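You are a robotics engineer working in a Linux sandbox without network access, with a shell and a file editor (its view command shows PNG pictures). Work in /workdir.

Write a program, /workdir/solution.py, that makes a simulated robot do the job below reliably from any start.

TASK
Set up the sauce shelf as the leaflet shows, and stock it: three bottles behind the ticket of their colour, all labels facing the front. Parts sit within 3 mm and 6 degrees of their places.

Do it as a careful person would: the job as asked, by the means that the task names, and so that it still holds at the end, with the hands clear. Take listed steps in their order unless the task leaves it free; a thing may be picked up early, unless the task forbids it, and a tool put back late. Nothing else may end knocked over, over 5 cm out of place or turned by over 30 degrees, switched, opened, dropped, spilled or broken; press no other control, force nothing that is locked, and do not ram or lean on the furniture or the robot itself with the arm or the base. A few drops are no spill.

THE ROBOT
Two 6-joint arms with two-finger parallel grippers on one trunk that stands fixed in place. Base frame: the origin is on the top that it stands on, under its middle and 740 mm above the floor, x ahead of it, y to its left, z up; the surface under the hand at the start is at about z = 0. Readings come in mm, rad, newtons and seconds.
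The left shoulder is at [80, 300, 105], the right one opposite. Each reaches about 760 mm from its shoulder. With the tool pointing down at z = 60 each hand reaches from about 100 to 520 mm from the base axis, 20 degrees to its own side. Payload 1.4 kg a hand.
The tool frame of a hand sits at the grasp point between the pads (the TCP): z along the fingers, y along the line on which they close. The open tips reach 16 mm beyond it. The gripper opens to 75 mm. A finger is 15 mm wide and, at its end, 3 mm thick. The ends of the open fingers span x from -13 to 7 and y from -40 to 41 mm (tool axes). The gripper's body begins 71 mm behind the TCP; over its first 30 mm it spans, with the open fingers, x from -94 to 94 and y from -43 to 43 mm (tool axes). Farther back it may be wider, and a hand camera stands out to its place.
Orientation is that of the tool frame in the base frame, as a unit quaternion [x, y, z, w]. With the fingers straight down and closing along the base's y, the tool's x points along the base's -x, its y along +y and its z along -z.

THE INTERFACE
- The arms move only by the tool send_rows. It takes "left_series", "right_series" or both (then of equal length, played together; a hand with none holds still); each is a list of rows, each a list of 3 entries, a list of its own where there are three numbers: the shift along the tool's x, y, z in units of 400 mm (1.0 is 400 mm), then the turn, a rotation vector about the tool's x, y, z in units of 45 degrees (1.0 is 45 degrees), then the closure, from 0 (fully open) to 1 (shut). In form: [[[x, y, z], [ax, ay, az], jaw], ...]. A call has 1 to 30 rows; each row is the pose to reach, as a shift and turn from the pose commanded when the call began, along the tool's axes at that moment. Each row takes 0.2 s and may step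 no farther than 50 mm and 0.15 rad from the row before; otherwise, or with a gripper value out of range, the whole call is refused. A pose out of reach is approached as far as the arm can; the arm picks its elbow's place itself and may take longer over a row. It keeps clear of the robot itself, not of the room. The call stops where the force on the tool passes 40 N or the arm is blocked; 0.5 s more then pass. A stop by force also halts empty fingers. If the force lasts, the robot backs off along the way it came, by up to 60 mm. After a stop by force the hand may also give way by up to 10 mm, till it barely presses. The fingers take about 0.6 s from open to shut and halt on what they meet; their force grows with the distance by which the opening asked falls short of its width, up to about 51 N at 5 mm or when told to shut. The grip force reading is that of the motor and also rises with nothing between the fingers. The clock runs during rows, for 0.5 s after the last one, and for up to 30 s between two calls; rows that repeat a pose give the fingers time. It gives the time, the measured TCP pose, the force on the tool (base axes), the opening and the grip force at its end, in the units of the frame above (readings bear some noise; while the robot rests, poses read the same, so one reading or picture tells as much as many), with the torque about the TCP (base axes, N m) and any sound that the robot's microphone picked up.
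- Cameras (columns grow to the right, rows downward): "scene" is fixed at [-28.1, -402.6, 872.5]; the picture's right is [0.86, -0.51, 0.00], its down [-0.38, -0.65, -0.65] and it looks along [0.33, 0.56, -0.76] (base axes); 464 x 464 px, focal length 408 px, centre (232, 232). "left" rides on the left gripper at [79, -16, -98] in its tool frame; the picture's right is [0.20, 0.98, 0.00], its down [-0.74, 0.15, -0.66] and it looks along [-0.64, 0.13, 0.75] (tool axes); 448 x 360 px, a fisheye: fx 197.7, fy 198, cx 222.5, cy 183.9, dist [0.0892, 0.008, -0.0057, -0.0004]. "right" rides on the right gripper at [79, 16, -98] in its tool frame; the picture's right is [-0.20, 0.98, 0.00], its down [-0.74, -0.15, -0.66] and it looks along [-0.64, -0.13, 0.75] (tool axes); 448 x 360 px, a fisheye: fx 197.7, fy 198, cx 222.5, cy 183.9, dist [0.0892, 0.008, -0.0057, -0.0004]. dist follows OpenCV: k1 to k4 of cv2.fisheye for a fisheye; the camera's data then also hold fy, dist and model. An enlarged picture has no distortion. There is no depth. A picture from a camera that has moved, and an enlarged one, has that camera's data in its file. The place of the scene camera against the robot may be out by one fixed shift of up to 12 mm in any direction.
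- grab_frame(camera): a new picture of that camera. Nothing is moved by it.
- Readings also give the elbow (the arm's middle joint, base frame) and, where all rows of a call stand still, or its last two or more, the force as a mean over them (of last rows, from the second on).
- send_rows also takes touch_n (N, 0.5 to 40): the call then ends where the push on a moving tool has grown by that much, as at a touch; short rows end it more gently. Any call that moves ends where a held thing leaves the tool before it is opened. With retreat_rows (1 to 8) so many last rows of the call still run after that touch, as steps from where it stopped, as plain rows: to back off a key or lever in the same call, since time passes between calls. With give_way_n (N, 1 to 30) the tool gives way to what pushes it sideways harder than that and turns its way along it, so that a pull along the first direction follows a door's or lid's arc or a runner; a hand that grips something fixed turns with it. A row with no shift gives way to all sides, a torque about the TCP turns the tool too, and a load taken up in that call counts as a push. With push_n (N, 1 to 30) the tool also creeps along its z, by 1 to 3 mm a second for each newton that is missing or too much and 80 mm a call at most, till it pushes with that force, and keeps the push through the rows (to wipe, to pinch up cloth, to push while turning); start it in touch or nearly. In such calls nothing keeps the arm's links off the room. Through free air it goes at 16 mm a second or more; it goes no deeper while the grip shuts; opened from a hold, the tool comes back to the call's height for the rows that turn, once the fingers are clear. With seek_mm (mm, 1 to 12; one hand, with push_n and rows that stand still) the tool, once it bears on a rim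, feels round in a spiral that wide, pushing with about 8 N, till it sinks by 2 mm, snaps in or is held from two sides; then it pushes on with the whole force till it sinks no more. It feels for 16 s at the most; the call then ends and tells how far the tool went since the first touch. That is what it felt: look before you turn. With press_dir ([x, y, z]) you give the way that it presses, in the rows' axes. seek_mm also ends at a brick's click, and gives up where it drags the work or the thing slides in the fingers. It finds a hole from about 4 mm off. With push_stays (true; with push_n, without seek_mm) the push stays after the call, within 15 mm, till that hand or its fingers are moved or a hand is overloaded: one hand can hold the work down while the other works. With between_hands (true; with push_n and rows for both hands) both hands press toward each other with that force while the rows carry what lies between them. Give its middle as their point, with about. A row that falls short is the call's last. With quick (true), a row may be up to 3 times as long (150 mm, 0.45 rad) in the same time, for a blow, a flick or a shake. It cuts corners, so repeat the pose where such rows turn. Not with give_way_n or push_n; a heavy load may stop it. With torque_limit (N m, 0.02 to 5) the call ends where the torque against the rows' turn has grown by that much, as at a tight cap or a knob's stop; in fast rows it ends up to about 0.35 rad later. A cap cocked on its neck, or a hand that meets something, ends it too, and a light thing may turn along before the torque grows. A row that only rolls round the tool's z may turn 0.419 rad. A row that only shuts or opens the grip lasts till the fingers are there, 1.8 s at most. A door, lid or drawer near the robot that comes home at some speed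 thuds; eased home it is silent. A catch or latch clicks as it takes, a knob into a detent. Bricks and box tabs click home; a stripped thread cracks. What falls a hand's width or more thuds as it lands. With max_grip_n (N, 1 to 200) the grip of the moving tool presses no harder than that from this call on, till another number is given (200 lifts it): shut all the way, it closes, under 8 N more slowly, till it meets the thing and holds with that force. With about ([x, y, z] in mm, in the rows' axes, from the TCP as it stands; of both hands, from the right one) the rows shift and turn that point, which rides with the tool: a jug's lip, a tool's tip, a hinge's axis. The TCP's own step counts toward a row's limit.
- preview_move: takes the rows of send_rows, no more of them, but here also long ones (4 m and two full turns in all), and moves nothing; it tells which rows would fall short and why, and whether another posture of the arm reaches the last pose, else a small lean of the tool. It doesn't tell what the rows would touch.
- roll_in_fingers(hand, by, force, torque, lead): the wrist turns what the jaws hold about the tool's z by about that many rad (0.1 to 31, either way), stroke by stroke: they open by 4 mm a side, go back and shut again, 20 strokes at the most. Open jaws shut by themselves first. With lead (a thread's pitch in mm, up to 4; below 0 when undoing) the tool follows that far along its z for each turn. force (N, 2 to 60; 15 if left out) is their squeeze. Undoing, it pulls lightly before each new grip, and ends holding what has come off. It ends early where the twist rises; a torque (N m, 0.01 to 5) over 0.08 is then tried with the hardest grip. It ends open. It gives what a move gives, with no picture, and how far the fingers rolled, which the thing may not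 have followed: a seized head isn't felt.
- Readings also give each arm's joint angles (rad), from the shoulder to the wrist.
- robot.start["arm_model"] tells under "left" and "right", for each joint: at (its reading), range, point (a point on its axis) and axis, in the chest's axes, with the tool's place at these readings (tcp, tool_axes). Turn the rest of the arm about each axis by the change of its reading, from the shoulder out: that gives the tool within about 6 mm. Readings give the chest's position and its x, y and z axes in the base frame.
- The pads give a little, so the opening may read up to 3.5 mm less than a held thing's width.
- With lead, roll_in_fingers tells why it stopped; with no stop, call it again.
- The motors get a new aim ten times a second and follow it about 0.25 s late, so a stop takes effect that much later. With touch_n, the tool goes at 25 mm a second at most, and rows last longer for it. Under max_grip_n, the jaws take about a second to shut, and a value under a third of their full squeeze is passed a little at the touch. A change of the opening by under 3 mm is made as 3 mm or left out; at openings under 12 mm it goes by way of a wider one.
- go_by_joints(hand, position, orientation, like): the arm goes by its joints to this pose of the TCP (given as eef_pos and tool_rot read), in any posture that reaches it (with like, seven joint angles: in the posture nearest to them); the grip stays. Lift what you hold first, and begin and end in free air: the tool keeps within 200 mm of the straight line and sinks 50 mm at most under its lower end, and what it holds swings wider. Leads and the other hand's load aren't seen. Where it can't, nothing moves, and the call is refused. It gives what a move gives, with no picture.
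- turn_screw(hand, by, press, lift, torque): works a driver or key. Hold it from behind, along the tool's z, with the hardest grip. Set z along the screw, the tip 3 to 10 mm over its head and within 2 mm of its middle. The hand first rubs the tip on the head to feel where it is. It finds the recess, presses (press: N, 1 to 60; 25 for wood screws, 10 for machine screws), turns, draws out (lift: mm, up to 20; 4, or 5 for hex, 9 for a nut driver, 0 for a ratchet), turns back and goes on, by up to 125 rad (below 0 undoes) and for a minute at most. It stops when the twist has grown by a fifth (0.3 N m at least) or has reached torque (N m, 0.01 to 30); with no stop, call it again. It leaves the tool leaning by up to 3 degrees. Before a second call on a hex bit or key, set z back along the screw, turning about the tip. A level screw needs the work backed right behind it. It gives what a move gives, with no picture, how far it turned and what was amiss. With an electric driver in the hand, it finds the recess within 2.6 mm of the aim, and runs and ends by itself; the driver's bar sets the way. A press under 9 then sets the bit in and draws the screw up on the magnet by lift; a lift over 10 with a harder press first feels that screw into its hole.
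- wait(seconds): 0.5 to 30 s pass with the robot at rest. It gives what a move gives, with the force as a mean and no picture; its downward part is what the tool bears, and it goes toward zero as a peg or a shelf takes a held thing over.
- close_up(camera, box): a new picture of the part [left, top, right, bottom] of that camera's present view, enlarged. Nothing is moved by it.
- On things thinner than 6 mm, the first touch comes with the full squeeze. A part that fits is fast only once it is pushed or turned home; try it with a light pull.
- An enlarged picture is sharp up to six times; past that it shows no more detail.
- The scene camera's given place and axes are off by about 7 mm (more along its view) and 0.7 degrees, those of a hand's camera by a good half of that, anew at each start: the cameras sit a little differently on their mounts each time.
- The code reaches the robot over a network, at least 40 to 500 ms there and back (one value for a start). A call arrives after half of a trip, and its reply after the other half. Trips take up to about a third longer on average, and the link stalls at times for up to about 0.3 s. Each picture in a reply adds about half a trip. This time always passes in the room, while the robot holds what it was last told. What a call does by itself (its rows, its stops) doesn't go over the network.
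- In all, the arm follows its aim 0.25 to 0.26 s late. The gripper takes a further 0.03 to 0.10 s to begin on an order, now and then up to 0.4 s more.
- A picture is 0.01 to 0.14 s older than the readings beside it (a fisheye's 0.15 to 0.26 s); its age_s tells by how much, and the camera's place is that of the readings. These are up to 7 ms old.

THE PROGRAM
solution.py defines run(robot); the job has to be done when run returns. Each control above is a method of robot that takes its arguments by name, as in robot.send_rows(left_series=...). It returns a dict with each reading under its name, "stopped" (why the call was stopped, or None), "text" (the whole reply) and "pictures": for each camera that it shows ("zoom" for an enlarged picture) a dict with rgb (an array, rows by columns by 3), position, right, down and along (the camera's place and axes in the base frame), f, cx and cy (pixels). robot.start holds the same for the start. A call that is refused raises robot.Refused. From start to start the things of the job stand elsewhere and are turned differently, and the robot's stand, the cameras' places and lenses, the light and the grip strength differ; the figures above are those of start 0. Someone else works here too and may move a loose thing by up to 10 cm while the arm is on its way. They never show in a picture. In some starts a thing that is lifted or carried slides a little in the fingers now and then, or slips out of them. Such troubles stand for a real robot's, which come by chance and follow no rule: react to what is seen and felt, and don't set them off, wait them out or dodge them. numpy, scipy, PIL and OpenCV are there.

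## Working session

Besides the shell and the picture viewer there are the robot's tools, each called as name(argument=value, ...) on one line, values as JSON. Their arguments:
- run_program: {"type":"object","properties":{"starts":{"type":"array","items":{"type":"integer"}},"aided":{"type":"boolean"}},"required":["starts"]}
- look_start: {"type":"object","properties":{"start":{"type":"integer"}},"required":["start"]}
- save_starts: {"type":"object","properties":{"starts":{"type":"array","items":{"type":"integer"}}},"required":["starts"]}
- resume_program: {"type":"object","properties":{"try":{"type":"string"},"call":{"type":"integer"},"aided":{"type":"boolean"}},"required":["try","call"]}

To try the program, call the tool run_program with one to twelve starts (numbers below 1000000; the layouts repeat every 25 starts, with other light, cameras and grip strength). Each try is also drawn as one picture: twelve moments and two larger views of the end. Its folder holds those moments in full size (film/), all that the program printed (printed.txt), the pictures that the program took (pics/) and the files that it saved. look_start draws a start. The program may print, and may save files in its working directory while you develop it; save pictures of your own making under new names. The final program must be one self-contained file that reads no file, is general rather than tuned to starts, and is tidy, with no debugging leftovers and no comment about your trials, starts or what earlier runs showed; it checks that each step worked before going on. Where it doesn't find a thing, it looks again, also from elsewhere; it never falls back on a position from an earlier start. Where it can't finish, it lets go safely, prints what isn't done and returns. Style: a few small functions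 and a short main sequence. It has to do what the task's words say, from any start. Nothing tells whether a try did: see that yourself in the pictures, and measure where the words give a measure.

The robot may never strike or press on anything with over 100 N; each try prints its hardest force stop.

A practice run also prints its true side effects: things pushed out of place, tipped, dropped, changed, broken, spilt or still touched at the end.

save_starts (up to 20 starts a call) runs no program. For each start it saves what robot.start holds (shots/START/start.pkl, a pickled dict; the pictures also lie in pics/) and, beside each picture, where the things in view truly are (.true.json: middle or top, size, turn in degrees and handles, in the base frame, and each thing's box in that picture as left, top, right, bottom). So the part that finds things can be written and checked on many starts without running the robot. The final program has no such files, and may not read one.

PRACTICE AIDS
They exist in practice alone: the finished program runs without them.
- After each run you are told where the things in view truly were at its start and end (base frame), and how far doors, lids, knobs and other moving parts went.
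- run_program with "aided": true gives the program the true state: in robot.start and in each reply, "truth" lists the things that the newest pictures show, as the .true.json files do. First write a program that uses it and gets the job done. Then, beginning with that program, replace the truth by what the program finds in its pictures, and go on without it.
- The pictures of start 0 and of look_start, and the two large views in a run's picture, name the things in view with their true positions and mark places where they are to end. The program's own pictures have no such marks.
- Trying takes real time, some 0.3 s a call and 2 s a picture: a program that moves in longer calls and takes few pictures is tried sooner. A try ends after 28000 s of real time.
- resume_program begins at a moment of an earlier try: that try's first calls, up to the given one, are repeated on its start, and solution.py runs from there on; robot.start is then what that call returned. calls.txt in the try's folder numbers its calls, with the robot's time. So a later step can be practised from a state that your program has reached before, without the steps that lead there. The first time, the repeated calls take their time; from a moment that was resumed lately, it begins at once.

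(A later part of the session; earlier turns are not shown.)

```bash
cd /workdir && cat src/geo.py src/shapes.py src/belief.py
```

```text
import contextlib
import copy
import itertools
from collections import namedtuple

import cv2
import numpy as np
from scipy.sparse import csr_matrix
from scipy.sparse.csgraph import dijkstra
from scipy.spatial.transform import Rotation

rad = np.radians


def turn(axis, angle):
    """Rotation matrices about base axis 0, 1 or 2; the angle may be an array."""
    angle = np.asarray(angle, float)
    out = np.zeros(angle.shape + (3, 3))
    i, j = (axis + 1) % 3, (axis + 2) % 3
    out[..., axis, axis] = 1
    out[..., i, i] = out[..., j, j] = np.cos(angle)
    out[..., j, i] = np.sin(angle)
    out[..., i, j] = -np.sin(angle)
    return out


def pose(p=(0, 0, 0), R=np.eye(3)):
    p, R = np.asarray(p, float), np.asarray(R, float)
    T = np.zeros(np.broadcast_shapes(p.shape[:-1], R.shape[:-2]) + (4, 4))
    T[..., :3, :3], T[..., :3, 3], T[..., 3, 3] = R, p, 1
    return T


def flat(x, y, yaw, z=0.0):
    return pose((x, y, z), turn(2, yaw))


def inv(T):
    Rt = np.swapaxes(T[..., :3, :3], -1, -2)
    return pose(-(Rt @ T[..., :3, 3:])[..., 0], Rt)


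def carry(T, points):
    return np.asarray(points, float) @ np.swapaxes(T[..., :3, :3], -1, -2) + T[..., None, :3, 3]


def at(T, point):
    return T[..., :3, :3] @ np.asarray(point, float) + T[..., :3, 3]


def twist(x):
    return pose(x[:3], Rotation.from_rotvec(x[3:6]).as_matrix())


def untwist(T):
    return np.r_[T[:3, 3], Rotation.from_matrix(T[:3, :3]).as_rotvec()]


def yaw_of(T):
    return np.arctan2(T[..., 1, 0], T[..., 0, 0])


def wrap(angle):
    return (angle + np.pi) % (2 * np.pi) - np.pi


def norm(v):
    return np.sqrt(np.einsum("...i,...i", v, v))


def ramp(value, zero, one):
    return np.clip((value - zero) / (one - zero), 0, 1)


def raised(T, height):
    return pose((0, 0, height)) @ T


def small_steps(T, others, size):
    """Twists, in the axes of T and per unit of size, to poses that are very near T."""
    D = inv(T) @ others
    return np.vstack([D[:, :3, 3].T, D[:, 2, 1], D[:, 0, 2], D[:, 1, 0]]) / size


def adjoint(T):
    """Turns a twist in the axes of T into one in the axes that T is given in."""
    out = np.zeros((6, 6))
    out[:3, :3] = out[3:, 3:] = T[:3, :3]
    out[:3, 3:] = np.cross(T[:3, 3], T[:3, :3].T).T
    return out


DOWN = np.diag([-1.0, 1.0, -1.0])
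BASE = {"left": np.array([60.0, 300.0, 0.0]), "right": np.array([60.0, -300.0, 0.0])}
SHOULDER = np.array([20.0, 0.0, 105.0])
UPPER, FORE, WRIST = 264.0, np.array([245.0, 0.0, 60.0]), 74.0
TCP_FROM_WRIST = np.array([44.0, 0.0, 166.3])
LOW = np.array([-2.58, -1.535, 0.035, -1.535, -1.535, -2.059])
HIGH = np.array([2.58, 2.059, 3.054, 1.535, 1.535, 2.059])


def joints_of(side, read):
    s = -1 if side == "left" else 1
    return np.array([s * read[0], read[1], read[3], read[4], s * (np.pi / 2 - read[5]), -s * read[6]])


def joints_to(side, q):
    s = -1 if side == "left" else 1
    return [s * q[0], q[1], 0.0, q[2], q[3], np.pi / 2 - s * q[4], -s * q[5]]


def chain(side, q):
    """Tool pose and the points of shoulder, elbow, wrist pitch, wrist centre and wrist motor."""
    q = np.asarray(q, float)
    pan = turn(2, q[..., 0])
    pitch = pan @ turn(1, q[..., 1] + q[..., 2] + q[..., 3] - np.pi)
    shoulder = BASE[side] + pan @ SHOULDER
    elbow = shoulder + (pan @ turn(1, q[..., 1]))[..., 2] * UPPER
    fore = elbow + pan @ turn(1, q[..., 1] + q[..., 2] - np.pi / 2) @ FORE
    wrist = fore - pitch[..., 2] * WRIST
    R = pitch @ turn(0, q[..., 4]) @ turn(2, q[..., 5]) @ DOWN
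    points = np.stack([shoulder, elbow, fore, wrist, wrist + 68 * pitch[..., 0]], -2)
    return pose(wrist + R @ TCP_FROM_WRIST, R), points


def fk(side, q):
    return chain(side, q)[0]


def jacobian(side, q):
    """Twist of the tool, in its own axes, per radian of each joint."""
    return small_steps(fk(side, q), fk(side, q + 1e-5 * np.eye(6)), 1e-5)


def ik(side, T):
    """Joint angles for tool poses, and how far (rad) they stay from the arm's limits."""
    R = T[..., :3, :3]
    w = T[..., :3, 3] - R @ TCP_FROM_WRIST - BASE[side]
    pan = np.arctan2(w[..., 1], w[..., 0])
    M = turn(2, -pan) @ R @ DOWN
    pitch = np.arctan2(M[..., 0, 2], M[..., 2, 2])
    yaw = -np.arcsin(np.clip(M[..., 1, 2], -1, 1))
    roll = np.arctan2(M[..., 1, 0], M[..., 1, 1])
    r = np.hypot(w[..., 0], w[..., 1]) - SHOULDER[0] + WRIST * np.sin(pitch)
    z = w[..., 2] - SHOULDER[2] + WRIST * np.cos(pitch)
    fore = np.linalg.norm(FORE)
    c = (r * r + z * z - UPPER ** 2 - fore ** 2) / (2 * UPPER * fore)
    bend = np.arccos(np.clip(c, -1, 1))
    lift = np.arctan2(r, z) - np.arctan2(fore * np.sin(bend), UPPER + fore * np.cos(bend))
    elbow = bend + np.arctan2(FORE[2], FORE[0])
    q = np.stack([pan, lift, elbow, pitch + np.pi - lift - elbow, yaw, roll], -1)
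    margin = np.minimum(q - LOW, HIGH - q).min(-1)
    return q, np.minimum(margin, np.where(c < 1, 0.5 * (bend - 0.3), 0.85 - c))


def tool_axes(heading, lean):
    """Fingers down, leaning ahead along the heading; the camera is behind them."""
    return turn(2, heading) @ turn(1, -np.asarray(lean, float)) @ DOWN
from geo import *

# A shape has boxes (middle, half size, corner radius) that fill it, samples of its edges
# (point, direction, two face normals, kind) and spots (point, colour, weight) of known colour.
Shape = namedtuple("Shape", "name boxes edges spots")
SHARP, SMOOTH, RIM = 0, 1, 2
WHITE, WOOD, RED, DARK, GREEN, YELLOW, BENCH, HOLE = range(8)
UP = np.array([0.0, 0.0, 1.0])


def box(low, high, radius=0.0):
    return [*np.add(low, high) / 2, *np.subtract(high, low) / 2, radius]


def spots(colour, weight, xs, ys, zs):
    points = list(itertools.product(xs, ys, zs))
    return [[*p, colour, weight / len(points)] for p in points]


def edge(a, b, n1, n2, kind, step):
    length = norm(b - a)
    count = max(1, round(length / step))
    return [[*(a + (b - a) * (i + 0.5) / count), *(b - a) / length, *n1, *n2, kind] for i in range(count)]


def prism(corners, low, high, step, axes=np.eye(3)):
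    """Edges of an anticlockwise outline that is drawn out along the third of the axes."""
    points, along = np.asarray(corners, float) @ axes[:2], axes[2]
    sides = np.roll(points, -1, 0) - points
    normals = np.cross(sides / norm(sides)[:, None], along)
    rows = []
    for a, side, n, before in zip(points, sides, normals, np.roll(normals, 1, 0)):
        rows += edge(a + low * along, a + side + low * along, n, -along, SHARP, step)
        rows += edge(a + high * along, a + side + high * along, n, along, SHARP, step)
        if np.cross(before, n) @ along > 0:
            kind = SMOOTH if before @ n > 0.8 else SHARP
            rows += edge(a + low * along, a + high * along, before, n, kind, min(step, (high - low) / 2))
    return rows


def rectangle(x0, y0, x1, y1):
    return [(x0, y0), (x1, y0), (x1, y1), (x0, y1)]


def arc(x, y, radius, angles):
    return [(x + radius * np.cos(a), y + radius * np.sin(a)) for a in rad(angles)]


def slotted(name, x, y0, y1, top, slots, colours):
    """A block with slots (x, y, length, width) in its top."""
    edges = prism(rectangle(-x, y0, x, y1), 0, top, 9)
    for sx, sy, length, width in slots:
        rim = np.c_[rectangle(sx - length / 2, sy - width / 2, sx + length / 2, sy + width / 2), [top] * 4]
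        for a, b in zip(rim, np.roll(rim, -1, 0)):
            edges += edge(a, b, UP, np.cross(b - a, UP) / norm(b - a), RIM, max(3.5, norm(b - a) / 10))
    return Shape(name, np.array([box((-x, y0, 0), (x, y1, top))]), np.array(edges), np.array(colours))


UPRIGHT = np.array([[1.0, 0, 0], [0, 0, 1], [0, -1, 0]])


def plate(name, half, thick, height, tabs, tab_half, tab, colours, corner=0.0, rail=0.0):
    """An upright plate; its origin is in the middle of the edge that it rests on."""
    foot = [(x + dx * tab_half, -dz * tab) for x in tabs for dx, dz in ((-1, 0), (-1, 1), (1, 1), (1, 0))]
    top = [(half, height - rail), (-half, height - rail)]
    if corner:
        top = arc(half - corner, height - corner, corner, [0, 22, 45, 68, 90])
        top += [(-x, z) for x, z in top[::-1]]
    edges = prism([(-half, 0)] + foot + [(half, 0)] + top, -thick / 2, thick / 2, min(6, half / 8), UPRIGHT)
    edges = [e for e in edges if (e[2] > 3 - tab or not tab) and not (rail and e[2] >= height - rail)]
    if rail:
        edges += prism(rectangle(-half, height - rail, half, height), -2, 2, 6, UPRIGHT)
    boxes = [box((-half, -thick / 2, 0), (half, thick / 2, height))]
    boxes += [box((x - tab_half, -thick / 2, -tab), (x + tab_half, thick / 2, 0)) for x in tabs]
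    return Shape(name, np.array(boxes), np.array(edges), np.array(colours))


def ticket(name, colour):
    return plate(name + " ticket", 24, 3, 34, [0], 12, 12, spots(colour, 1, (-18, -9, 0, 9, 18), [0], [31]), corner=3)


def bottle(name, colour):
    around = np.arange(0, 360, 12)
    body = [e for e in prism(arc(0, 0, 25, around), 20, 70, 10) if e[12] == SMOOTH]
    edges = body + prism(arc(0, 0, CAP_RADIUS, around), 103, 118.3, 4)
    colours = spots(colour, 1, (-10, 0, 10), (-10, 0, 10), [118]) + spots(RED, 0.3, [0], [0], (76, 84))
    colours += [[x, y, 118, colour, -0.08] for x, y in arc(0, 0, 27, np.arange(0, 360, 30))]
    boxes = [box((-r, -r, low), (r, r, high), r) for r, low, high in ((25, 0, 84), (22, 84, 96), (CAP_RADIUS, 96, 118))]
    return Shape(name + " bottle", np.array(boxes), np.array(edges), np.array(colours))


def leaflet():
    slope = pose(R=turn(0, -LEAFLET_LEAN))
    edges = prism(rectangle(-210, 0, 210, 297), -1, 1, 15, UPRIGHT @ slope[:3, :3].T)
    printed = spots(WHITE, 1, np.linspace(-200, 200, 9), [0], (10, 135, 288))
    printed += spots(WHITE, 0.5, (-200, -100, 48, 200), [0], (40, 100, 170))
    printed += spots(GREEN, 0.2, [92], [0], (45, 70, 95)) + spots(YELLOW, 0.2, [124], [0], (45, 70, 95))
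    colours = [[*at(slope, s[:3]), *s[3:]] for s in printed]
    colours += spots(WHITE, -1, np.linspace(-200, 200, 9), [-14], [0])
    colours += spots(BENCH, 0.3, (-228, 228), (5, 25), [0])
    steps = np.linspace(0, 297, 11)[:, None] * slope[:3, 2]
    boxes = [box((-212, a[1], 0), (212, 200, b[2])) for a, b in zip(steps, steps[1:])]
    return Shape("leaflet", np.array(boxes), np.array(edges), np.array(colours))


CAP_RADIUS, LEAFLET_LEAN = 18.7, rad(35)
DECK_TOP, RACK_TOP, HOLDER_TOP, POCKET = 36.0, 33.0, 19.0, 25.0
LANES = {"green": -64.0, "yellow": 0.0, "black": 64.0}
HUES = {"green": GREEN, "yellow": YELLOW, "black": DARK}
DIVIDER_X, DIVIDER_Y, BOARD_Y, FENCE_Y, TICKET_Y = (-96.0, -32.0, 32.0, 96.0), 7.5, 88.7, -73.0, -92.3
ROWS_Y = (59.5, 7.5, -44.5)
IN_RACK = {"divider": (-112.0, -78.0, -44.0, -10.0), "fence": 24.5, "header": 65.5, "board": 109.5}
IN_HOLDER = (-78.0, 0.0, 78.0)

DECK_SLOTS = ([(x, DIVIDER_Y + y, 4, 15) for x in DIVIDER_X for y in (-50, 50)]
              + [(x, y, *size) for x in (-64, 64) for y, size in ((BOARD_Y, (33, 6)), (FENCE_Y, (17, 4)))]
              + [(x, TICKET_Y, 25, 4) for x in LANES.values()])
DECK = slotted("deck", 110, -102.5, 102.5, DECK_TOP, DECK_SLOTS,
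               spots(WHITE, 1, (-103, -50, 0, 50, 103), (-82, -20, 30, 96), [DECK_TOP])
               + spots(WHITE, -0.4, (-124, 124), (-80, -30, 30, 80), [DECK_TOP])
               + spots(WHITE, -0.4, (-90, -30, 30, 90), (-116, 116), [DECK_TOP])
               + [[x, y, DECK_TOP, HOLE, 0.06] for x, y, _, _ in DECK_SLOTS])
RACK = slotted("rack", 109.3, -126, 125, RACK_TOP,
               [(x, y, 15, 4) for x in (-50, 50) for y in IN_RACK["divider"]]
               + [(x, IN_RACK[part], *size) for x in (-64, 64) for part, size in (("fence", (17, 4)), ("board", (33, 6)))]
               + [(0, IN_RACK["header"], 205, 13)],
               spots(WOOD, 1, (-102, 102), (-118, -80, -40, 0, 88, 118), [RACK_TOP])
               + spots(WOOD, 0.3, (-50, 0, 50), [-120], [RACK_TOP])
               + spots(WOOD, -0.5, (-135, 135), (-110, -50, 10, 70), [16])
               + spots(WOOD, -0.3, (-80, 0, 80), [-150], [16]))
HOLDER = slotted("holder", 105.5, -16, 16, HOLDER_TOP, [(x, 0, 25, 4) for x in IN_HOLDER],
                 spots(WOOD, 1, (-100, -45, -33, 33, 45, 100), (-9, 0, 9), [HOLDER_TOP])
                 + spots(BENCH, 0.6, (-100, -39, 39, 100), (-40, 40), [10])
                 + spots(BENCH, 0.3, (-120, 120), [0], [10]))
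DIVIDER = plate("divider", 76, 3, 44, (-50, 50), 7, 14, spots(DARK, 0.2, (-65, -30, 0, 30, 65), [0], (15, 35)), corner=10)
FENCE = plate("fence", 100, 3, 38, (-64, 64), 8, 14, spots(RED, 0.2, (-90, -45, 0, 45, 90), [0], [36]), rail=5)
BOARD = plate("board", 97, 5, 148, (-64, 64), 16, 26, spots(BENCH, -0.3, (-85, 0, 85), [0], (60, 135)))
HEADER = plate("header", 102, 12, 50, [], 0, 0, spots(RED, 0.5, (-92, -45, 0, 45, 92), [0], [48]))
TICKETS = {name: ticket(name, colour) for name, colour in HUES.items()}
ANY_TICKET = plate("ticket", 24, 3, 34, [0], 12, 12, spots(WOOD, -0.3, (-15, 0, 15), [0], [28]) + spots(BENCH, -0.3, (-15, 0, 15), [0], [28]), corner=3)
BOTTLES = {name: bottle(name, colour) for name, colour in HUES.items()}
LEAFLET = leaflet()
WEIGHTS = {"divider": 0.3, "fence": 0.3, "board": 1.2, "header": 0.8, **{b.name: 2.5 for b in BOTTLES.values()}}
from shapes import *


def spread(mm, degrees):
    return np.r_[np.broadcast_to(mm, 3), rad(np.broadcast_to(degrees, 3))]


class Belief:
    """One Kalman filter for all that is uncertain: joint errors, camera mounts and the things' poses."""

    def __init__(self):
        self.x, self.P = np.zeros(0), np.zeros((0, 0))

    def add(self, sigma):
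        part = slice(len(self.x), len(self.x) + len(sigma))
        self.x, self.P = np.pad(self.x, (0, len(sigma))), np.pad(self.P, (0, len(sigma)))
        self.fade(part, 0.0, sigma)
        return part

    def fade(self, part, keep, sigma):
        """Keeps this share of what is known of a part, and adds new doubt."""
        self.x[part] *= keep
        self.P[part] *= keep
        self.P[:, part] *= keep
        self.P[part, part] += np.diag(np.square(sigma))

    def between(self, viewer, thing):
        """The thing's pose in the viewer's frame, and its twist per unit of the state."""
        T = thing.T
        return inv(viewer.T) @ T, adjoint(inv(T)) @ (thing.screws() - viewer.screws())

    def update(self, viewer, thing, C, H, b):
        """Takes in a measurement: information H and gradient b of the pose near C."""
        start = self.x.copy()
        for _ in range(3):
            now, A = self.between(viewer, thing)
            off = untwist(inv(C) @ now) + A @ (start - self.x)
            gain = self.P @ A.T @ np.linalg.inv(np.eye(6) + H @ A @ self.P @ A.T)
            self.x = start + gain @ (b - H @ off)
        self.P = self.P - gain @ H @ A @ self.P
        self.P = (self.P + self.P.T) / 2


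class Frame:
    """A pose on a parent frame (None is the bench), with a correction kept in the belief."""

    def __init__(self, belief, parent, local, sigma, shape=None):
        self.belief, self.shape, self.part = belief, shape, belief.add(sigma)
        self.parent, self.local, self.labelled = parent, local, False

    def put(self, parent, local, sigma):
        self.parent, self.local = parent, local
        self.belief.fade(self.part, 0.0, sigma)

    def doubt(self, sigma):
        self.put(self.parent, self.on_parent, sigma)

    @property
    def on_parent(self):
        return self.local @ twist(self.belief.x[self.part])

    @property
    def T(self):
        return self.parent.T @ self.on_parent if self.parent else self.on_parent

    def screws(self):
        S = self.parent.screws() if self.parent else np.zeros((6, len(self.belief.x)))
        S[:, self.part] = adjoint(self.T)
        S[:3, self.part][:, :3] = (self.parent.T @ self.local if self.parent else self.local)[:3, :3]
        return S
```

```bash
cd /workdir && cat src/body.py src/room.py
```

```text
from sight import *

PLAY = np.array([0.003, 0.003, 0.003, 0.004, 0.004, 0.004])
JITTER = np.array([0.001, 0.0006, 0.0006, 0.0008, 0.0015, 0.001])


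def finger_balls():
    """Spheres (x, y from the pad's face, z, radius) that fill one finger."""
    rows = []
    for h in (-14, -7, 0, 8, 17, 28, 40, 52, 62):
        r = np.interp(h, (-16, 0, 40, 55), (1.6, 3, 7, 14))
        far = np.interp(h, (-16, 28, 47, 55), (-4, -45, -70, -93))
        rows += [(x, r, -h, r) for x in np.linspace(8 - r, far + r, max(2, round((8 - far) / max(9, 1.7 * r))))]
    return np.array(rows)


FINGER = finger_balls()
PALM = np.array([(x, y, -82, 15) for x in (-80, -55, -29, -3) for y in (-30, -10, 10, 30)])
NECK = np.array([(-44, 0, -h, 31) for h in (112, 140, 168)])
BRACKET = np.array([(89, 18, -111, 19), (62, 11, -122, 14), (36, 6, -127, 13), (8, 2, -127, 14)])
LINKS = ((0, 1, 6, 40), (1, 2, 6, 38), (2, 3, 2, 36), (3, 4, 2, 37))
GROUPS = np.cumsum([len(FINGER)] * 2 + [len(PALM), len(NECK), len(BRACKET)] + [n for _, _, n, _ in LINKS[:-1]])


def balls(side, q, gap):
    """Centres and radii of spheres that fill the arm and its gripper."""
    T, points = chain(side, q)
    finger, mirror = FINGER + [0, gap / 2, 0, 0], np.array([1, -1, 1, 1])
    hand = np.vstack([finger, finger * mirror, PALM, NECK, BRACKET * mirror if side == "left" else BRACKET])
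    centres, radii = [carry(T, hand[:, :3])], [hand[:, 3]]
    for a, b, count, radius in LINKS:
        share = np.arange(1, count + 1)[:, None] / count
        centres.append(points[..., a, None, :] * (1 - share) + points[..., b, None, :] * share)
        radii.append(np.full(count, radius))
    return np.concatenate(centres, -2), np.concatenate(radii)


def camera_pose(data):
    axes = Rotation.from_matrix(np.array([data["right"], data["down"], data["along"]]).T)
    return pose(data["position"], axes.as_matrix())


class Arm:
    """What is known of one arm: its readings and, from the belief, where it truly is."""

    def __init__(self, belief, side, start):
        self.belief, self.side, self.held = belief, side, None
        self.offset, self.play = belief.add(rad([0.6, 0.6, 0.7, 2.8, 2.3, 2.3])), belief.add(PLAY)
        self.base = belief.add(np.full(3, 3.0))
        # The readings are about right for the TCP straight ahead, whatever the wrist's errors.
        ahead = ik(side, pose(BASE[side] + [340, 0, 120], DOWN))[0]
        self.lever = -DOWN @ jacobian(side, ahead)[:3] * [0, 0, 0, 1, 1, 1]
        self.read = joints_of(side, start[side + "_joint angles"])
        self.command, self.opening = self.read, 75.0
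        self.take(start)
        mount = inv(fk(side, self.read)) @ camera_pose(start["pictures"][side])
        self.camera = Frame(belief, self, mount, spread(5, 0.45))

    def take(self, reply):
        read = joints_of(self.side, reply[self.side + "_joint angles"])
        moved = abs(read - self.read).max()
        if moved > 0.0015:
            keep = np.exp(-moved / 0.25)
            self.belief.fade(self.play, keep, np.hypot(PLAY * np.sqrt(1 - keep ** 2), JITTER))
            self.belief.fade(self.offset, 1.0, np.full(6, 0.0008 * np.sqrt(moved)))
        self.read, self.gap = read, reply[self.side + "_finger_gap"]

    @property
    def error(self):
        return self.belief.x[self.offset] + self.belief.x[self.play]

    @property
    def q(self):
        return self.read + self.error

    @property
    def shift(self):
        return self.belief.x[self.base] + self.lever @ self.belief.x[self.offset]

    @property
    def T(self):
        return self.fk(self.q)

    def fk(self, q):
        return pose(self.shift) @ fk(self.side, q)

    def ik(self, T):
        q, margin = ik(self.side, pose(-self.shift) @ T)
        read = q - self.belief.x[self.offset]
        return q, np.minimum(margin + 0.04, np.minimum(read - LOW, HIGH - read).min(-1))

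    def balls(self, q, gap):
        centres, radii = balls(self.side, q, gap)
        return centres + self.shift, radii

    def screws(self):
        S = np.zeros((6, len(self.belief.x)))
        S[:, self.offset] = S[:, self.play] = adjoint(self.T) @ jacobian(self.side, self.q)
        S[:3, self.offset] += self.lever
        S[:3, self.base] = np.eye(3)
        return S


SEATED = spread((0.4, 0.4, 0.2), (1.5, 0.1, 0.3))


def on_bench(mm, degrees):
    return spread((mm, mm, 1.5), (0.15, 0.15, degrees))


class Cell:
    """The work cell as far as it is known, and the cameras that tell about it."""

    def __init__(self, robot):
        self.robot, self.belief, self.rng = robot, Belief(), np.random.default_rng(1)
        self.arms = {side: Arm(self.belief, side, robot.start) for side in BASE}
        self.cameras = {side: arm.camera for side, arm in self.arms.items()}
        self.cameras["scene"] = Frame(self.belief, None, camera_pose(robot.start["pictures"]["scene"]), spread(10, 0.8))
        for camera in self.cameras.values():
            camera.white = np.full(3, 200.0)
        self.things, self.bounds = [], {}

    def add(self, shape, parent, local, sigma):
        self.things.append(Frame(self.belief, parent, local, sigma, shape))
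        return self.things[-1]

    def take(self, reply):
        for arm in self.arms.values():
            arm.take(reply)
        return reply

    def snap(self, name, box=None):
        reply = self.robot.grab_frame(camera=name) if box is None else self.robot.close_up(camera=name, box=box)
        picture = Picture(reply["pictures"][name if box is None else "zoom"], self.cameras[name])
        picture.read = self.arms[name].read if name in self.arms else None
        for side, arm in self.arms.items():
            picture.mask(BASE[side] + np.array([[0, 0, 20], [0, 0, 110]]), np.array([60.0, 60.0]))
            centres, radii = arm.balls(arm.q, arm.gap)
            for i, group in enumerate(np.split(np.arange(len(radii)), GROUPS)):
                if side != name or i < 4:
                    picture.mask(centres[group], radii[group] + (1.5 if side == name else 10))
        return picture

    def zoom(self, picture, points):
        """An enlarged picture of these points, by the camera that has just taken the other."""
        uv, size = picture.see(points), np.array(picture.rgb.shape[1::-1])
        low, high = np.clip(uv.min(0) - 12, 0, size - 60), np.clip(uv.max(0) + 12, 60, size)
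        side = min(max(*(high - low), 76), size.min())
        corner = np.clip((low + high - side) / 2, 0, size - side).astype(int)
        name = next(name for name, camera in self.cameras.items() if camera is picture.camera)
        return self.snap(name, [*corner.tolist(), *(corner + int(side)).tolist()])

    def other(self, arm):
        return next(other for other in self.arms.values() if other is not arm)

    def remove(self, thing):
        self.things = [t for t in self.things if t not in self.family(thing)]

    def named(self, *words):
        return [t for t in self.things if any(word in t.shape.name for word in words)]

    def family(self, thing):
        """A thing and all that sits on it."""
        return [thing] + [t for child in self.things if child.parent is thing for t in self.family(child)]

    def spots_of(self, thing):
        return np.vstack([np.c_[carry(inv(thing.T) @ t.T, t.shape.spots[:, :3]), t.shape.spots[:, 3:]]
                          for t in self.family(thing)])

    def match(self, picture, thing, whole=False):
        """Looks for a thing, or for it and all on it, near where it is believed to be."""
        C, A = self.belief.between(picture.camera, thing)
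        doubt = root(A @ self.belief.P @ A.T + np.diag(spread(0.5, 0.1) ** 2))
        back = inv(thing.T)
        around = {t: back @ t.T for t in self.things}
        S = self.spots_of(thing)
        S = S[picture.shows(picture.project(carry(C, S[:, :3])))]
        if len(S) > 12 and norm(doubt[:3]).max() > 7:
            C, doubt = match_colours(picture, S, C, doubt, self.rng)
        return match_edges(picture, self.family(thing) if whole else [thing], C, doubt, around, self.rng)

    def locate(self, picture, thing, whole=False, share=0.6, count=20):
        """Refines the belief by a thing's edges in a new picture; tells whether they were found."""
        match = self.match(picture, thing, whole)
        if match.count < count or match.share < share:
            return False
        self.belief.update(picture.camera, thing, match.C, match.H, match.b)
        picture.T = picture.camera.T
        return True
from label import *

# For each sphere of an arm: the room that it needs, and how much any further room counts.
SIZES = np.diff([0, *GROUPS, GROUPS[-1] + LINKS[-1][2]])
NEED, WORTH = np.repeat([[2, 2, 8, 10, 8, 14, 14, 12, 12], [1, 1, 1, 1, 1, 6, 2, 1, 1]], SIZES, 1)
FAR, APART = 25.0, 34.0
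SWING = np.array([400.0, 400.0, 350.0, 220.0, 180.0, 120.0])
Load = namedtuple("Load", "shape in_hand")


def from_boxes(local, half, radius):
    """How far points, given from the middles of boxes, lie from them."""
    out = abs(local) - half
    side = norm(np.maximum(out[..., :2] + radius[..., None], 0)) - radius
    return np.hypot(np.maximum(side, 0), np.maximum(out[..., 2], 0))


def distances(points, T, boxes):
    """How far points lie from the nearest of the boxes at pose T."""
    return from_boxes(carry(inv(T), points)[..., None, :] - boxes[:, :3], boxes[:, 3:6], boxes[:, 6]).min(-1)


def from_segment(points, a, b):
    along = (b - a)[..., None, :]
    points = points - a[..., None, :]
    share = np.clip((points * along).sum(-1) / (along * along).sum(-1), 0, 1)
    return norm(points - share[..., None] * along)


def outline(shape):
    points = shape.edges[:, :3]
    return points[np.unique(np.round(points / 16), axis=0, return_index=True)[1]]


def arm_boxes(arm, q):
    """An arm as an obstacle to the other one."""
    centres, radii = arm.balls(q, arm.opening)
    keep = np.r_[0:GROUPS[1]:5, GROUPS[1]:len(radii)]
    radii = radii[keep] + np.where(keep < GROUPS[1], 14, APART)
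    return np.eye(4), np.c_[centres[keep], radii, radii, 0.85 * radii, radii]


class Room:
    """Tells how much room an arm has to spare in the cell as it is now."""

    def __init__(self, cell, arm, gap, load=None, skip=(), other_at=None):
        self.arm, self.gap, self.load = arm, gap, load
        self.points = carry(load.in_hand, outline(load.shape)) if load else np.zeros((0, 3))
        other = cell.other(arm)
        solids = [(t.T, t.shape.boxes) for t in cell.things if t not in skip and t is not arm.held]
        solids += [*cell.bounds.values(), arm_boxes(other, other.q if other_at is None else other_at)]
        self.axes = np.vstack([np.tile(T[:3, :3], (len(boxes), 1, 1)) for T, boxes in solids])
        self.middle = np.vstack([carry(T, boxes[:, :3]) for T, boxes in solids])
        self.size = np.vstack([boxes[:, 3:] for _, boxes in solids])
        self.reach = (abs(self.axes) @ self.size[:, :3, None])[..., 0] + FAR

    def __call__(self, Q):
        return np.concatenate([np.zeros(0)] + [self.spare(Q[i:i + 40]) for i in range(0, len(Q), 40)])

    def spare(self, Q):
        centres, radii = self.arm.balls(Q, self.gap)
        centres = np.concatenate([centres, carry(self.arm.fk(Q), self.points)], 1)
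        radii, worth = np.pad(radii + NEED, (0, len(self.points))), np.r_[WORTH, np.ones(len(self.points))]
        room = np.minimum(centres[..., 2] - radii, FAR)
        low, high = centres.min(0) - radii[:, None], centres.max(0) + radii[:, None]
        ball, solid = (abs((low + high)[:, None] / 2 - self.middle) < (high - low)[:, None] / 2 + self.reach).all(2).nonzero()
        if len(ball):
            local = (centres[:, ball].swapaxes(0, 1) - self.middle[solid, None]) @ self.axes[solid]
            far = from_boxes(local, self.size[solid, None, :3], self.size[solid, 3:]) - radii[ball, None]
            balls_near, first = np.unique(ball, return_index=True)
            room[:, balls_near] = np.minimum(room[:, balls_near], np.minimum.reduceat(far, first).T)
        own, hand = chain(self.arm.side, Q)[1], np.r_[:GROUPS[4], len(NEED):len(radii)]
        for a, b, radius in ((own[:, 0] * [1, 1, 0], own[:, 0], 50), (own[:, 0], own[:, 1], 45)):
            room[:, hand] = np.minimum(room[:, hand], from_segment(centres[:, hand], a, b) - radii[hand] - radius)
        return (room * worth).min(1)


def way_length(a, b):
    return norm((a - b) * SWING)


def route(room, start, end, rng, efforts=(250, 700)):
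    """Joint positions that lead from start to end with room to spare, or None."""
    arm, ends = room.arm, np.array([start, end])
    at_ends = np.minimum(room(ends) - 1.5, 4.0)

    def free(Q):
        fits = room(Q) >= np.minimum((at_ends + 0.15 * way_length(Q[:, None], ends)).min(1), 18.0)
        if room.load:
            upright = (arm.fk(np.vstack([ends, Q])) @ room.load.in_hand)[:, 2, 2]
            fits &= upright[2:] > min(0.75, upright[:2].min() - 0.1)
        return fits

    def joined(a, b):
        Q = np.linspace(a, b, int(way_length(a, b) / 10) + 2)
        return free(Q[1::5]).all() and free(Q).all()

    if joined(start, end):
        return [end]
    first = arm.fk(start)
    line = [first @ twist(untwist(inv(first) @ arm.fk(end)) * share) for share in np.linspace(0, 1, 7)]
    line = arm.ik(np.array([raised(T, height) for T in line for height in (0, 40, 90)]))[0]
    for count in efforts:
        along = np.clip(rng.uniform(-0.5, 1.5, (count, 1)), 0, 1)
        noise = rng.normal([0, -0.7, -0.1, 0.2, 0, 0], 0.8, (count, 6)) * rng.uniform(0.04, 0.5, (count, 1))
        nodes = np.clip(start + along * (end - start) + noise, LOW + 0.06 + arm.error, HIGH - 0.06 + arm.error)
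        nodes = np.vstack([line, nodes])
        nodes = nodes[(arm.ik(arm.fk(nodes))[1] > 0.03) & (abs(arm.ik(arm.fk(nodes))[0] - nodes) < 0.01).all(1)]
        nodes = np.vstack([ends, nodes[free(nodes)][:count // 4]])
        cost, known = way_length(nodes[:, None], nodes) + 40, set()
        for _ in range(count // 2):
            before = dijkstra(csr_matrix(cost), indices=0, return_predecessors=True)[1]
            if before[1] < 0:
                break
            path = [1]
            while path[0]:
                path.insert(0, before[path[0]])
            for i, j in zip(path, path[1:]):
                if (i, j) not in known and not joined(nodes[i], nodes[j]):
                    cost[i, j] = cost[j, i] = 0
                    for k in (i, j):
                        cost[k] *= 1.02 ** (k > 1)
                    break
                known.add((i, j))
            else:
                return list(nodes[path[1:]])
    return None
```

```bash
cd /workdir && cat src/motion.py src/plan.py tmp/f2.py
```

```text
from room import *

STIFFNESS = np.array([80.0, 80.0, 80.0, 10.0, 10.0, 10.0]) * 1000
PARKED = {"left": np.array([1.0, -0.3, 1.47, 1.42, 0, 0]), "right": np.array([-1.0, -0.3, 1.47, 1.42, 0, 0])}


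class Setback(Exception):
    """A step did not work out."""


def load_of(arm):
    return Load(arm.held.shape, arm.held.on_parent) if arm.held else None


def room_of(cell, arm, skip=()):
    return Room(cell, arm, max(arm.gap, arm.opening), load_of(arm), skip)


def commands_for(arm, Q):
    """The commands that bring the soft joints to Q, with what the hand carries."""
    commands = Q - arm.error
    if arm.held:
        middle = arm.held.on_parent @ [*arm.held.shape.boxes[0, :3], 1]
        heights = (fk(arm.side, Q[..., None, :] + 1e-4 * np.eye(7, 6, -1)) @ middle)[..., 2]
        commands = commands + WEIGHTS.get(arm.held.shape.name, 0.0) * (heights[..., 1:] - heights[..., :1]) * 1e4 / STIFFNESS
    return commands


def jump(cell, arm, command):
    T = fk(arm.side, command)
    cell.take(cell.robot.go_by_joints(hand=arm.side, position=T[:3, 3].tolist(), like=joints_to(arm.side, command.tolist()),
                                      orientation=Rotation.from_matrix(T[:3, :3]).as_quat().tolist()))
    arm.command = command


def play(cell, arm, commands):
    """Sends commanded joint angles as rows."""
    commands = np.clip(commands, LOW + 0.002, HIGH - 0.002)
    for chunk in np.split(commands, range(22, len(commands), 22)):
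        steps = [untwist(T) for T in inv(fk(arm.side, arm.command)) @ fk(arm.side, chunk)]
        rows = [[(x[:3] / 400).tolist(), (x[3:] / rad(45)).tolist(), 1 - arm.opening / 75] for x in steps]
        reply = cell.take(cell.robot.send_rows(**{arm.side + "_series": rows}))
        arm.command = chunk[-1]
        if reply["stopped"] or "out of reach" in reply["text"]:
            arm.command = np.clip(arm.read, LOW + 0.002, HIGH - 0.002)
            with contextlib.suppress(cell.robot.Refused):
                jump(cell, arm, arm.command)
            raise Setback(f"the {arm.side} arm stopped short ({reply['stopped'] or 'out of reach'})")


def grip(cell, arm, opening, rows=1):
    arm.opening = float(opening)
    play(cell, arm, [arm.command] * rows)


def follow(cell, arm, path, mm=36.0):
    """Moves through joint positions, so many mm a row, with a soft start and end."""
    path = [arm.q, *path]
    dense = np.vstack([np.linspace(a, b, 2 + int(way_length(a, b) / 5)) for a, b in zip(path, path[1:])])
    T = fk(arm.side, dense)
    turned = Rotation.from_matrix((inv(T[:-1]) @ T[1:])[:, :3, :3]).magnitude()
    done = np.r_[0, np.cumsum(np.maximum(norm(np.diff(T[:, :3, 3], axis=0)) / mm, turned / 0.115))]
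    count = int(done[-1] + 3)
    pace = np.cumsum(np.minimum(np.minimum(np.arange(count), np.arange(count)[::-1]) * 0.35 + 0.3, 1))
    share = np.r_[pace / pace[-1], 1]
    Q = np.array([np.interp(share * done[-1], done, column) for column in dense.T]).T
    strain = arm.command - commands_for(arm, arm.q)
    play(cell, arm, commands_for(arm, Q) + strain * (1 - share[:, None]))


def straight(start, end):
    x = untwist(inv(start) @ end)
    return [start @ twist(x * share) for share in np.linspace(0, 1, 2 + int(norm(x[:3]) / 10))[1:]]


def glide(cell, arm, *poses, mm=14.0):
    """Moves the tool along straight lines."""
    poses = [arm.T, *poses]
    Q, margin = arm.ik(np.array([T for a, b in zip(poses, poses[1:]) for T in straight(a, b)]))
    if margin.min() < -0.03:
        raise Setback(f"a pose is out of the {arm.side} arm's reach")
    follow(cell, arm, Q, mm)


def settle(cell, arm, T, points=((0, 0, 0), (50, 0, 0)), within=1.0, tries=3):
    """Leans on the joints' friction until these points of the tool are where they are at pose T."""
    goal = arm.ik(T)[0]
    for _ in range(tries):
        if (norm(carry(T, points) - carry(arm.T, points)) < within).all():
            return
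        free = commands_for(arm, goal)
        play(cell, arm, [free + np.clip(arm.command + goal - arm.q - free, -0.035, 0.035)])


def travel(cell, arm, q, skip=()):
    path = route(room_of(cell, arm, skip), arm.q, q, cell.rng)
    if path is None:
        raise Setback(f"no free way for the {arm.side} arm")
    follow(cell, arm, path)


def park(cell, arm):
    if abs(arm.read - PARKED[arm.side]).max() > 0.06:
        travel(cell, arm, PARKED[arm.side] + arm.error)


def rise(cell, arm):
    """Takes the arm from where it starts up and back, before anything is known of the bench."""
    pan, start = arm.read[0], fk(arm.side, arm.read)[:3, 3]
    jump(cell, arm, ik(arm.side, pose(start + [0, 0, 45], tool_axes(pan, 0.15)))[0])
    glide(cell, arm, pose(start + [0, 0, 145], tool_axes(pan, 0.65)), mm=30)
    follow(cell, arm, [np.r_[pan, PARKED[arm.side][1:]]])


def viewpoints(cell, arm, point, distance, liking):
    """Free joint positions from which the hand's camera sees a point, the best first."""
    pan = np.arctan2(*(point - BASE[arm.side])[1::-1])
    Q = cell.rng.uniform([pan - 0.9, -1.0, 0.6, 0.2, -0.9, -1.9], [pan + 0.9, 1.2, 2.7, 1.45, 0.9, 1.9], (30000, 6))
    Q = Q[((Q - arm.error > LOW + 0.06) & (Q - arm.error < HIGH - 0.06)).all(1)]
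    T = arm.fk(Q)
    eyes = (T @ arm.camera.on_parent)[:, :3, 3]
    rays, far = point - eyes, norm(point - eyes)
    facing = (T[:, :3, :3] @ [-0.35, 0, 0.937] * rays).sum(1) / far
    score = 10 * facing - abs(far - distance) / 120 + liking(Q, rays / far[:, None])
    Q = Q[np.argsort(-score + 9 * (facing < 0.9))[:400]]
    return Q[room_of(cell, arm)(Q) > 12]


def look_from(cell, arm, point, distance=260, liking=lambda Q, rays: -rays[:, 2]):
    """Takes the hand to where its camera sees the point well."""
    park(cell, cell.other(arm))
    for q in viewpoints(cell, arm, np.asarray(point, float), distance, liking)[:4]:
        path = route(room_of(cell, arm), arm.q, q, cell.rng, (250,))
        if path is not None:
            follow(cell, arm, path)
            return True
    return False
from survey import *

# A place is a pose on a parent (None is the bench). A grasp is the tool's pose on a thing and
# how far the tool backs off from it. A way is a list of shifts from a place, the farthest first.
Place = namedtuple("Place", "parent local")
Grasps = namedtuple("Grasps", "tools back merit")
Hold = namedtuple("Hold", "ease arm tool back way")
Move = namedtuple("Move", "ease pick put place")


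def kind(thing):
    return thing.shape.name.split()[-1]


def thickness(shape):
    return 2 * shape.boxes[-1 if shape.boxes[0, 6] else 0, 4]


def opening_for(shape, letting_go):
    return thickness(shape) + (7.0 if letting_go else 16.0)


def depth_at(thing, place):
    """How deep a thing sits in what it stands on."""
    if kind(thing) == "header" and place.parent:
        return POCKET if place.parent.shape is BOARD else RACK_TOP - place.local[2, 3]
    return -(thing.shape.boxes[:, 2] - thing.shape.boxes[:, 5]).min()


def pose_of(place, shift=(0, 0, 0)):
    local = pose(shift) @ place.local
    return place.parent.T @ local if place.parent else local


def trial_grasps(shape):
    """Rows of x, z, heading, lean and merit."""
    if shape.boxes[0, 6]:
        return [(0, 113, heading, lean, 1 - abs(lean - 25) / 300)
                for heading in range(0, 360, 10) for lean in (-30, -20, -10, 0, 10, 20, 30, 35, 40, 45, 50, 60)]
    half, top = shape.boxes[0, 3], 2 * shape.boxes[0, 5]
    depths = {"header": (4, 14, 26), "board": (12, 30, 50, 80, 110)}.get(shape.name, (7,))
    return [(x * half, top - depth, heading, lean, 1 - 0.3 * abs(x) - abs(lean - 15) / 300)
            for x in (-0.85, -0.6, -0.3, 0, 0.3, 0.6, 0.85) if abs(x) * half < half - 10
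            for depth in depths for heading in (0, 180) for lean in range(-30, 71, 10)]


def grasps_for(shape):
    """The grasps in which the pads lie well on a thing and the rest of the hand is clear of it."""
    x, z, heading, lean, merit = np.array(trial_grasps(shape), float).T
    tools = pose(np.c_[x, 0 * x, z], tool_axes(rad(heading), rad(lean)))
    hand = np.vstack([PALM, BRACKET * [1, 0, 1, 1]])
    good = (distances(carry(tools, hand[:, :3]), np.eye(4), shape.boxes) - hand[:, 3]).min(1) > 8
    good &= distances(at(tools, (0, 0, 12)), np.eye(4), shape.boxes) < 1
    backs = np.arange(30.0, 120, 10)
    fingers = np.array([carry(tools, FINGER[:, :3] * [1, 0, 1] - [0, 0, back]) for back in backs])
    clear = distances(fingers, np.eye(4), shape.boxes).min(2) > 10
    good &= clear.any(0)
    return Grasps(tools[good], backs[clear.argmax(0)][good], merit[good])


GRASPS = {shape.name: grasps_for(shape) for shape in (DIVIDER, FENCE, BOARD, HEADER, *TICKETS.values(), *BOTTLES.values())}


def load_room(cell, thing, poses):
    """How far a thing at each of these poses stays from the others."""
    points = carry(poses, outline(thing.shape))
    solids = [(t.T, t.shape.boxes) for t in cell.things if t is not thing] + list(cell.bounds.values())
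    return np.min([distances(points, T, boxes).min(-1) for T, boxes in solids
                   if (abs(carry(inv(T), poses[:, :3, 3])[:, None] - boxes[:, :3]) < boxes[:, 3:6] + 220).all(2).any()]
                  + [np.full(len(poses), 99.0)], 0)


def ways_to(cell, thing, place):
    """The ways into or out of a place that the thing fits through, each with its merit."""
    depth, parent = depth_at(thing, place), place.parent.shape.name if place.parent else "bench"
    if kind(thing) == "bottle" and parent == "deck":
        ways = [(1.0 - ahead / 900, [(0, -ahead, 52), (0, -ahead, 7), (0, 0, 5)]) for ahead in (0, 8, 45, 95)]
    elif parent in ("deck", "board"):
        aside = {"board": 14, "fence": -10, "ticket": -5, "header": -16}.get(kind(thing), 0)
        ways = [(1.0, [(0, aside, depth + 24), (0, 0, depth + 4)]), (0.85, [(0, aside, depth + 9), (0, 0, depth + 4)])]
    else:
        ways = [(1.0, [(0, 0, 128 if kind(thing) == "bottle" else depth + 50)]), (0.9, [(0, 0, depth + 12)])]
    return [(merit, way) for merit, way in ways
            if load_room(cell, thing, np.array([pose_of(place, shift) for shift in way])).min() > 1.0]


def reach_ease(arm, tools):
    return ramp(arm.ik(tools)[1], 0.0, 0.14)


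def holds_at(cell, thing, place, grasps, letting_go, arms):
    """For each arm and grasp, how easily the hand gets at a thing in a place and moves it in or out."""
    T, ways, holds = pose_of(place), ways_to(cell, thing, place), []
    for arm in arms:
        room = Room(cell, arm, opening_for(thing.shape, letting_go), skip=[thing], other_at=PARKED[cell.other(arm).side])

        def ease_of(tools, so_far):
            ease = np.minimum(so_far, reach_ease(arm, tools))
            ease[ease > 0] = np.minimum(ease[ease > 0], ramp(room(arm.ik(tools[ease > 0])[0]), -2.0, 6.0))
            return ease

        there = ease_of(T @ grasps.tools, 1.0)
        there = ease_of(T @ grasps.tools @ pose(np.outer(-grasps.back, UP)), there)
        eases = [0 * there]
        for merit, way in ways:
            ease = there
            for shift in way:
                ease = ease_of(pose_of(place, shift) @ grasps.tools, ease)
            eases.append(merit * ease)
        holds += [Hold(merit * ease[best], arm, tool, back, ways[best - 1][1] if best else None)
                  for tool, back, merit, ease, best in zip(*grasps, np.transpose(eases), np.argmax(eases, 0))]
    return holds


def place_of(thing):
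    return Place(thing.parent, thing.on_parent)


def carry_route(cell, thing, move, efforts=(250,)):
    """A route for the arm from where the thing has been lifted to where it starts down."""
    arm, tool = move.pick.arm, move.pick.tool
    room = Room(cell, arm, thickness(thing.shape), Load(thing.shape, inv(tool)), [thing], PARKED[cell.other(arm).side])
    ends = [arm.ik(pose_of(place, hold.way[0]) @ tool)[0] for place, hold in ((place_of(thing), move.pick), (move.place, move.put))]
    return route(room, *ends, cell.rng, efforts)


def some_of(cell, holds, count):
    """A varied choice among the better holds."""
    holds = [hold for hold in holds if hold.ease > 0.7 * max(h.ease for h in holds)]
    return [holds[i] for i in cell.rng.permutation(len(holds))[:count]]


def best_at(cell, thing, place, holds, letting_go):
    """The best of these holds' grasps for another place, as the hold there and the hold that it came from."""
    pairs = []
    for arm in {hold.arm for hold in holds}:
        own = [hold for hold in holds if hold.arm is arm]
        grasps = Grasps(*(np.array(v) for v in zip(*((h.tool, h.back, 1.0) for h in own))))
        pairs += zip(holds_at(cell, thing, place, grasps, letting_go, [arm]), own)
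    return max(pairs, key=lambda pair: min(pair[0].ease, pair[1].ease))


def staging_moves(cell, thing, picks, puts):
    """Moves to a free spot of the bench from which the thing can be taken in a grasp that fits its place."""
    picks, puts = some_of(cell, picks, 30), some_of(cell, puts, 30)
    if not picks or not puts:
        return []
    middles = [*itertools.product(np.arange(130, 520, 30.0), np.arange(-330, 560, 30.0)), thing.T[:2, 3]]
    middles = np.array([flat(*middle, 0) for middle in middles])
    middles = middles[~taken_by(cell, 40, thing)(middles[:, :3, 3]), None]
    stages = (middles @ pose(R=turn(2, rad(np.arange(0, 360, 15))))).reshape(-1, 4, 4)
    promise = [np.max([np.minimum(h.ease, np.minimum(reach_ease(h.arm, stages @ h.tool), reach_ease(h.arm, raised(stages @ h.tool, 50))))
                       for h in holds], 0) for holds in (picks, puts)]
    promise = np.min(promise, 0) * (1 - norm(stages[:, :2, 3] - thing.T[:2, 3]) / 4000) + cell.rng.uniform(0, 0.1, len(stages))
    stages = stages[np.argsort(-promise)[:1500]]
    moves = []
    for stage in stages[load_room(cell, thing, raised(stages, 1)) > 18][:60]:
        place = Place(None, stage)
        (put, pick), onward = best_at(cell, thing, place, picks, True), best_at(cell, thing, place, puts, False)
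        moves.append(Move(min(hold.ease for hold in (put, pick, *onward)), pick, put, place))
        if sum(move.ease > 0.85 * min(max(h.ease for h in picks), max(h.ease for h in puts)) for move in moves) > 3:
            break
    return moves


def first_with_route(cell, thing, moves, least):
    moves = sorted((move for move in moves if move.ease > least), key=lambda move: -move.ease)
    return next((move for move in moves[:3] + moves[3::6][:4] if carry_route(cell, thing, move)), None)


def plan(cell, thing, places, may_stage=True):
    """The next move that brings a thing to one of the places, or nearer to that; None if there is none."""
    grasps, arms = GRASPS[thing.shape.name], cell.arms.values()
    picks = holds_at(cell, thing, place_of(thing), grasps, False, arms)
    puts = [holds_at(cell, thing, place, grasps, True, arms) for place in places]
    moves = [Move(min(pick.ease, put.ease), pick, put, place) for place, holds in zip(places, puts) for pick, put in zip(picks, holds)]
    possible = min(max(h.ease for h in picks), max(h.ease for holds in puts for h in holds))
    move = first_with_route(cell, thing, moves, 0.55 * possible)
    if move is None and may_stage and kind(thing) in ("bottle", "header"):
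        move = first_with_route(cell, thing, moves + staging_moves(cell, thing, picks, puts[0]), 0.0)
    return move or (first_with_route(cell, thing, moves, 0.0) if may_stage else None)
from log import *
def world(st):
    R=[r for r in glob.glob(f'/workdir/runs/01[6-9]_start{st}')+glob.glob(f'/workdir/runs/015_start{st}') if st not in (0,1) and not('016' in r and st in(7,14,22))]
    G=Log(sorted(R)[-1] if R else '017_start5'); c=G.end(); T=truth(st)
    black=[b.T for b in c.named('black bottle')] if R else []
    for b in c.named('bottle'): c.remove(b)
    c.belief.x[:]=0 if not R else c.belief.x
    if not R:
        d,r=true_frames(st); c.deck.put(None,d,np.zeros(6)); c.rack.put(None,r,np.zeros(6))
        tk=[t for t in T if 'ticket' in t['name']]; c.holder.put(None,flat(*np.mean([t['centre'][:2] for t in tk],0),rad(tk[0]['yaw'])+np.pi),np.zeros(6))
        c.bounds['leaflet']=flat(max(530,d[0,3]+165),d[1,3]+40,-np.pi/2),c.bounds['leaflet'][1]; c.bounds['side wall']=fixed(box((-600,at(r,(0,110,0))[1]+165,0),(1400,1400,900)))
    for t in T:
        if 'bottle' in t['name']: c.add(BOTTLES['green' if 'mild' in t['name'] else 'yellow'],None,flat(*t['centre'][:2],rad(t['yaw'])),np.zeros(6))
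    oy=np.median([b.T[1,3] for b in c.named('bottle')])+75
    for p in ([(b[0,3],b[1,3]) for b in black] if R else [(305,oy+7),(470,oy-80),(400,oy-165),(200,oy+120),(470,oy-170)]):
        if len(c.named('black bottle'))<3 and (R or not taken_by(c,35)(np.array([[*p,0.]]))[0]): c.add(BOTTLES['black'],None,flat(*p,rad(c.rng.uniform(-170,-10))),np.zeros(6))
    for t,n in zip(c.named('ticket'),('yellow','black','green')):
        if t.shape is ANY_TICKET: t.shape=TICKETS[n]; t.put(c.holder,t.local@flat(0,0,np.pi*(c.holder.T[0,1]<0)),SEATED)
        t.local[2,3]=HOLDER_TOP
    c.bounds.pop('kit',None); c.bounds['unseen']=fixed(box((220,-900,0),(520,min(b.T[1,3] for b in c.named('bottle'))-60,110)))
    for a in c.arms.values(): a.read=PARKED[a.side]
    return c
def desc(m,t):
    if m is None: return 'NONE'
    G=m.pick.tool; lean=np.degrees(np.arctan2(-G[2,0],-G[2,2]))
    return f"{m.pick.arm.side[0].upper()}{m.ease:.1f}l{lean:.0f}"+('' if kind(t)=='bottle' else f"x{G[0,3]:.0f}")+('' if m.place.parent else '>')
def do(c,t,places,o):
    for k in range(3):
        m=plan(c,t,places); o.append(desc(m,t))
        if m is None: break
        t.put(m.place.parent,m.place.local,np.zeros(6))
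        if m.place.parent: return
    t.put(*places[0],np.zeros(6))
def both(p,*xyz): return [Place(p,flat(xyz[0],xyz[1],xyz[2]+a,xyz[3])) for a in(0,np.pi)]
if __name__=='__main__':
  for st in map(int,sys.argv[1:]):
    c=world(st); t0=time.time(); o=[]; d=c.deck
    for t,x in zip(c.named('divider'),sorted(DIVIDER_X,key=lambda x:at(d.T,(x,0,0))[1])): do(c,t,both(d,x,DIVIDER_Y,np.pi/2,DECK_TOP),o)
    b,=c.named('board'); o.append('| B'); do(c,b,both(d,0,BOARD_Y,0,DECK_TOP),o); b.put(d,flat(0,BOARD_Y,0,DECK_TOP),np.zeros(6))
    o.append('H'); do(c,c.named('header')[0],[Place(b,flat(0,0,0,148-POCKET))],o)
    o.append('F'); do(c,c.named('fence')[0],both(d,0,FENCE_Y,0,DECK_TOP),o); o.append('T')
    for n,x in LANES.items(): do(c,c.named(n+' ticket')[0],[Place(d,flat(x,TICKET_Y,0,DECK_TOP))],o)
    o.append('\n    ')
    for y in ROWS_Y:
        for n,x in LANES.items():
            B=[b for b in c.named(n+' bottle') if b.parent is None]
            if B: do(c,min(B,key=lambda b:norm(b.T[:2,3]-(250,50))),[Place(d,flat(x,y,0,DECK_TOP))],o)
        o.append('|')
    print(st,xyy(d.T).round(),' '.join(o).replace('> ','>'),f'{time.time()-t0:.0f}s',flush=True)
```

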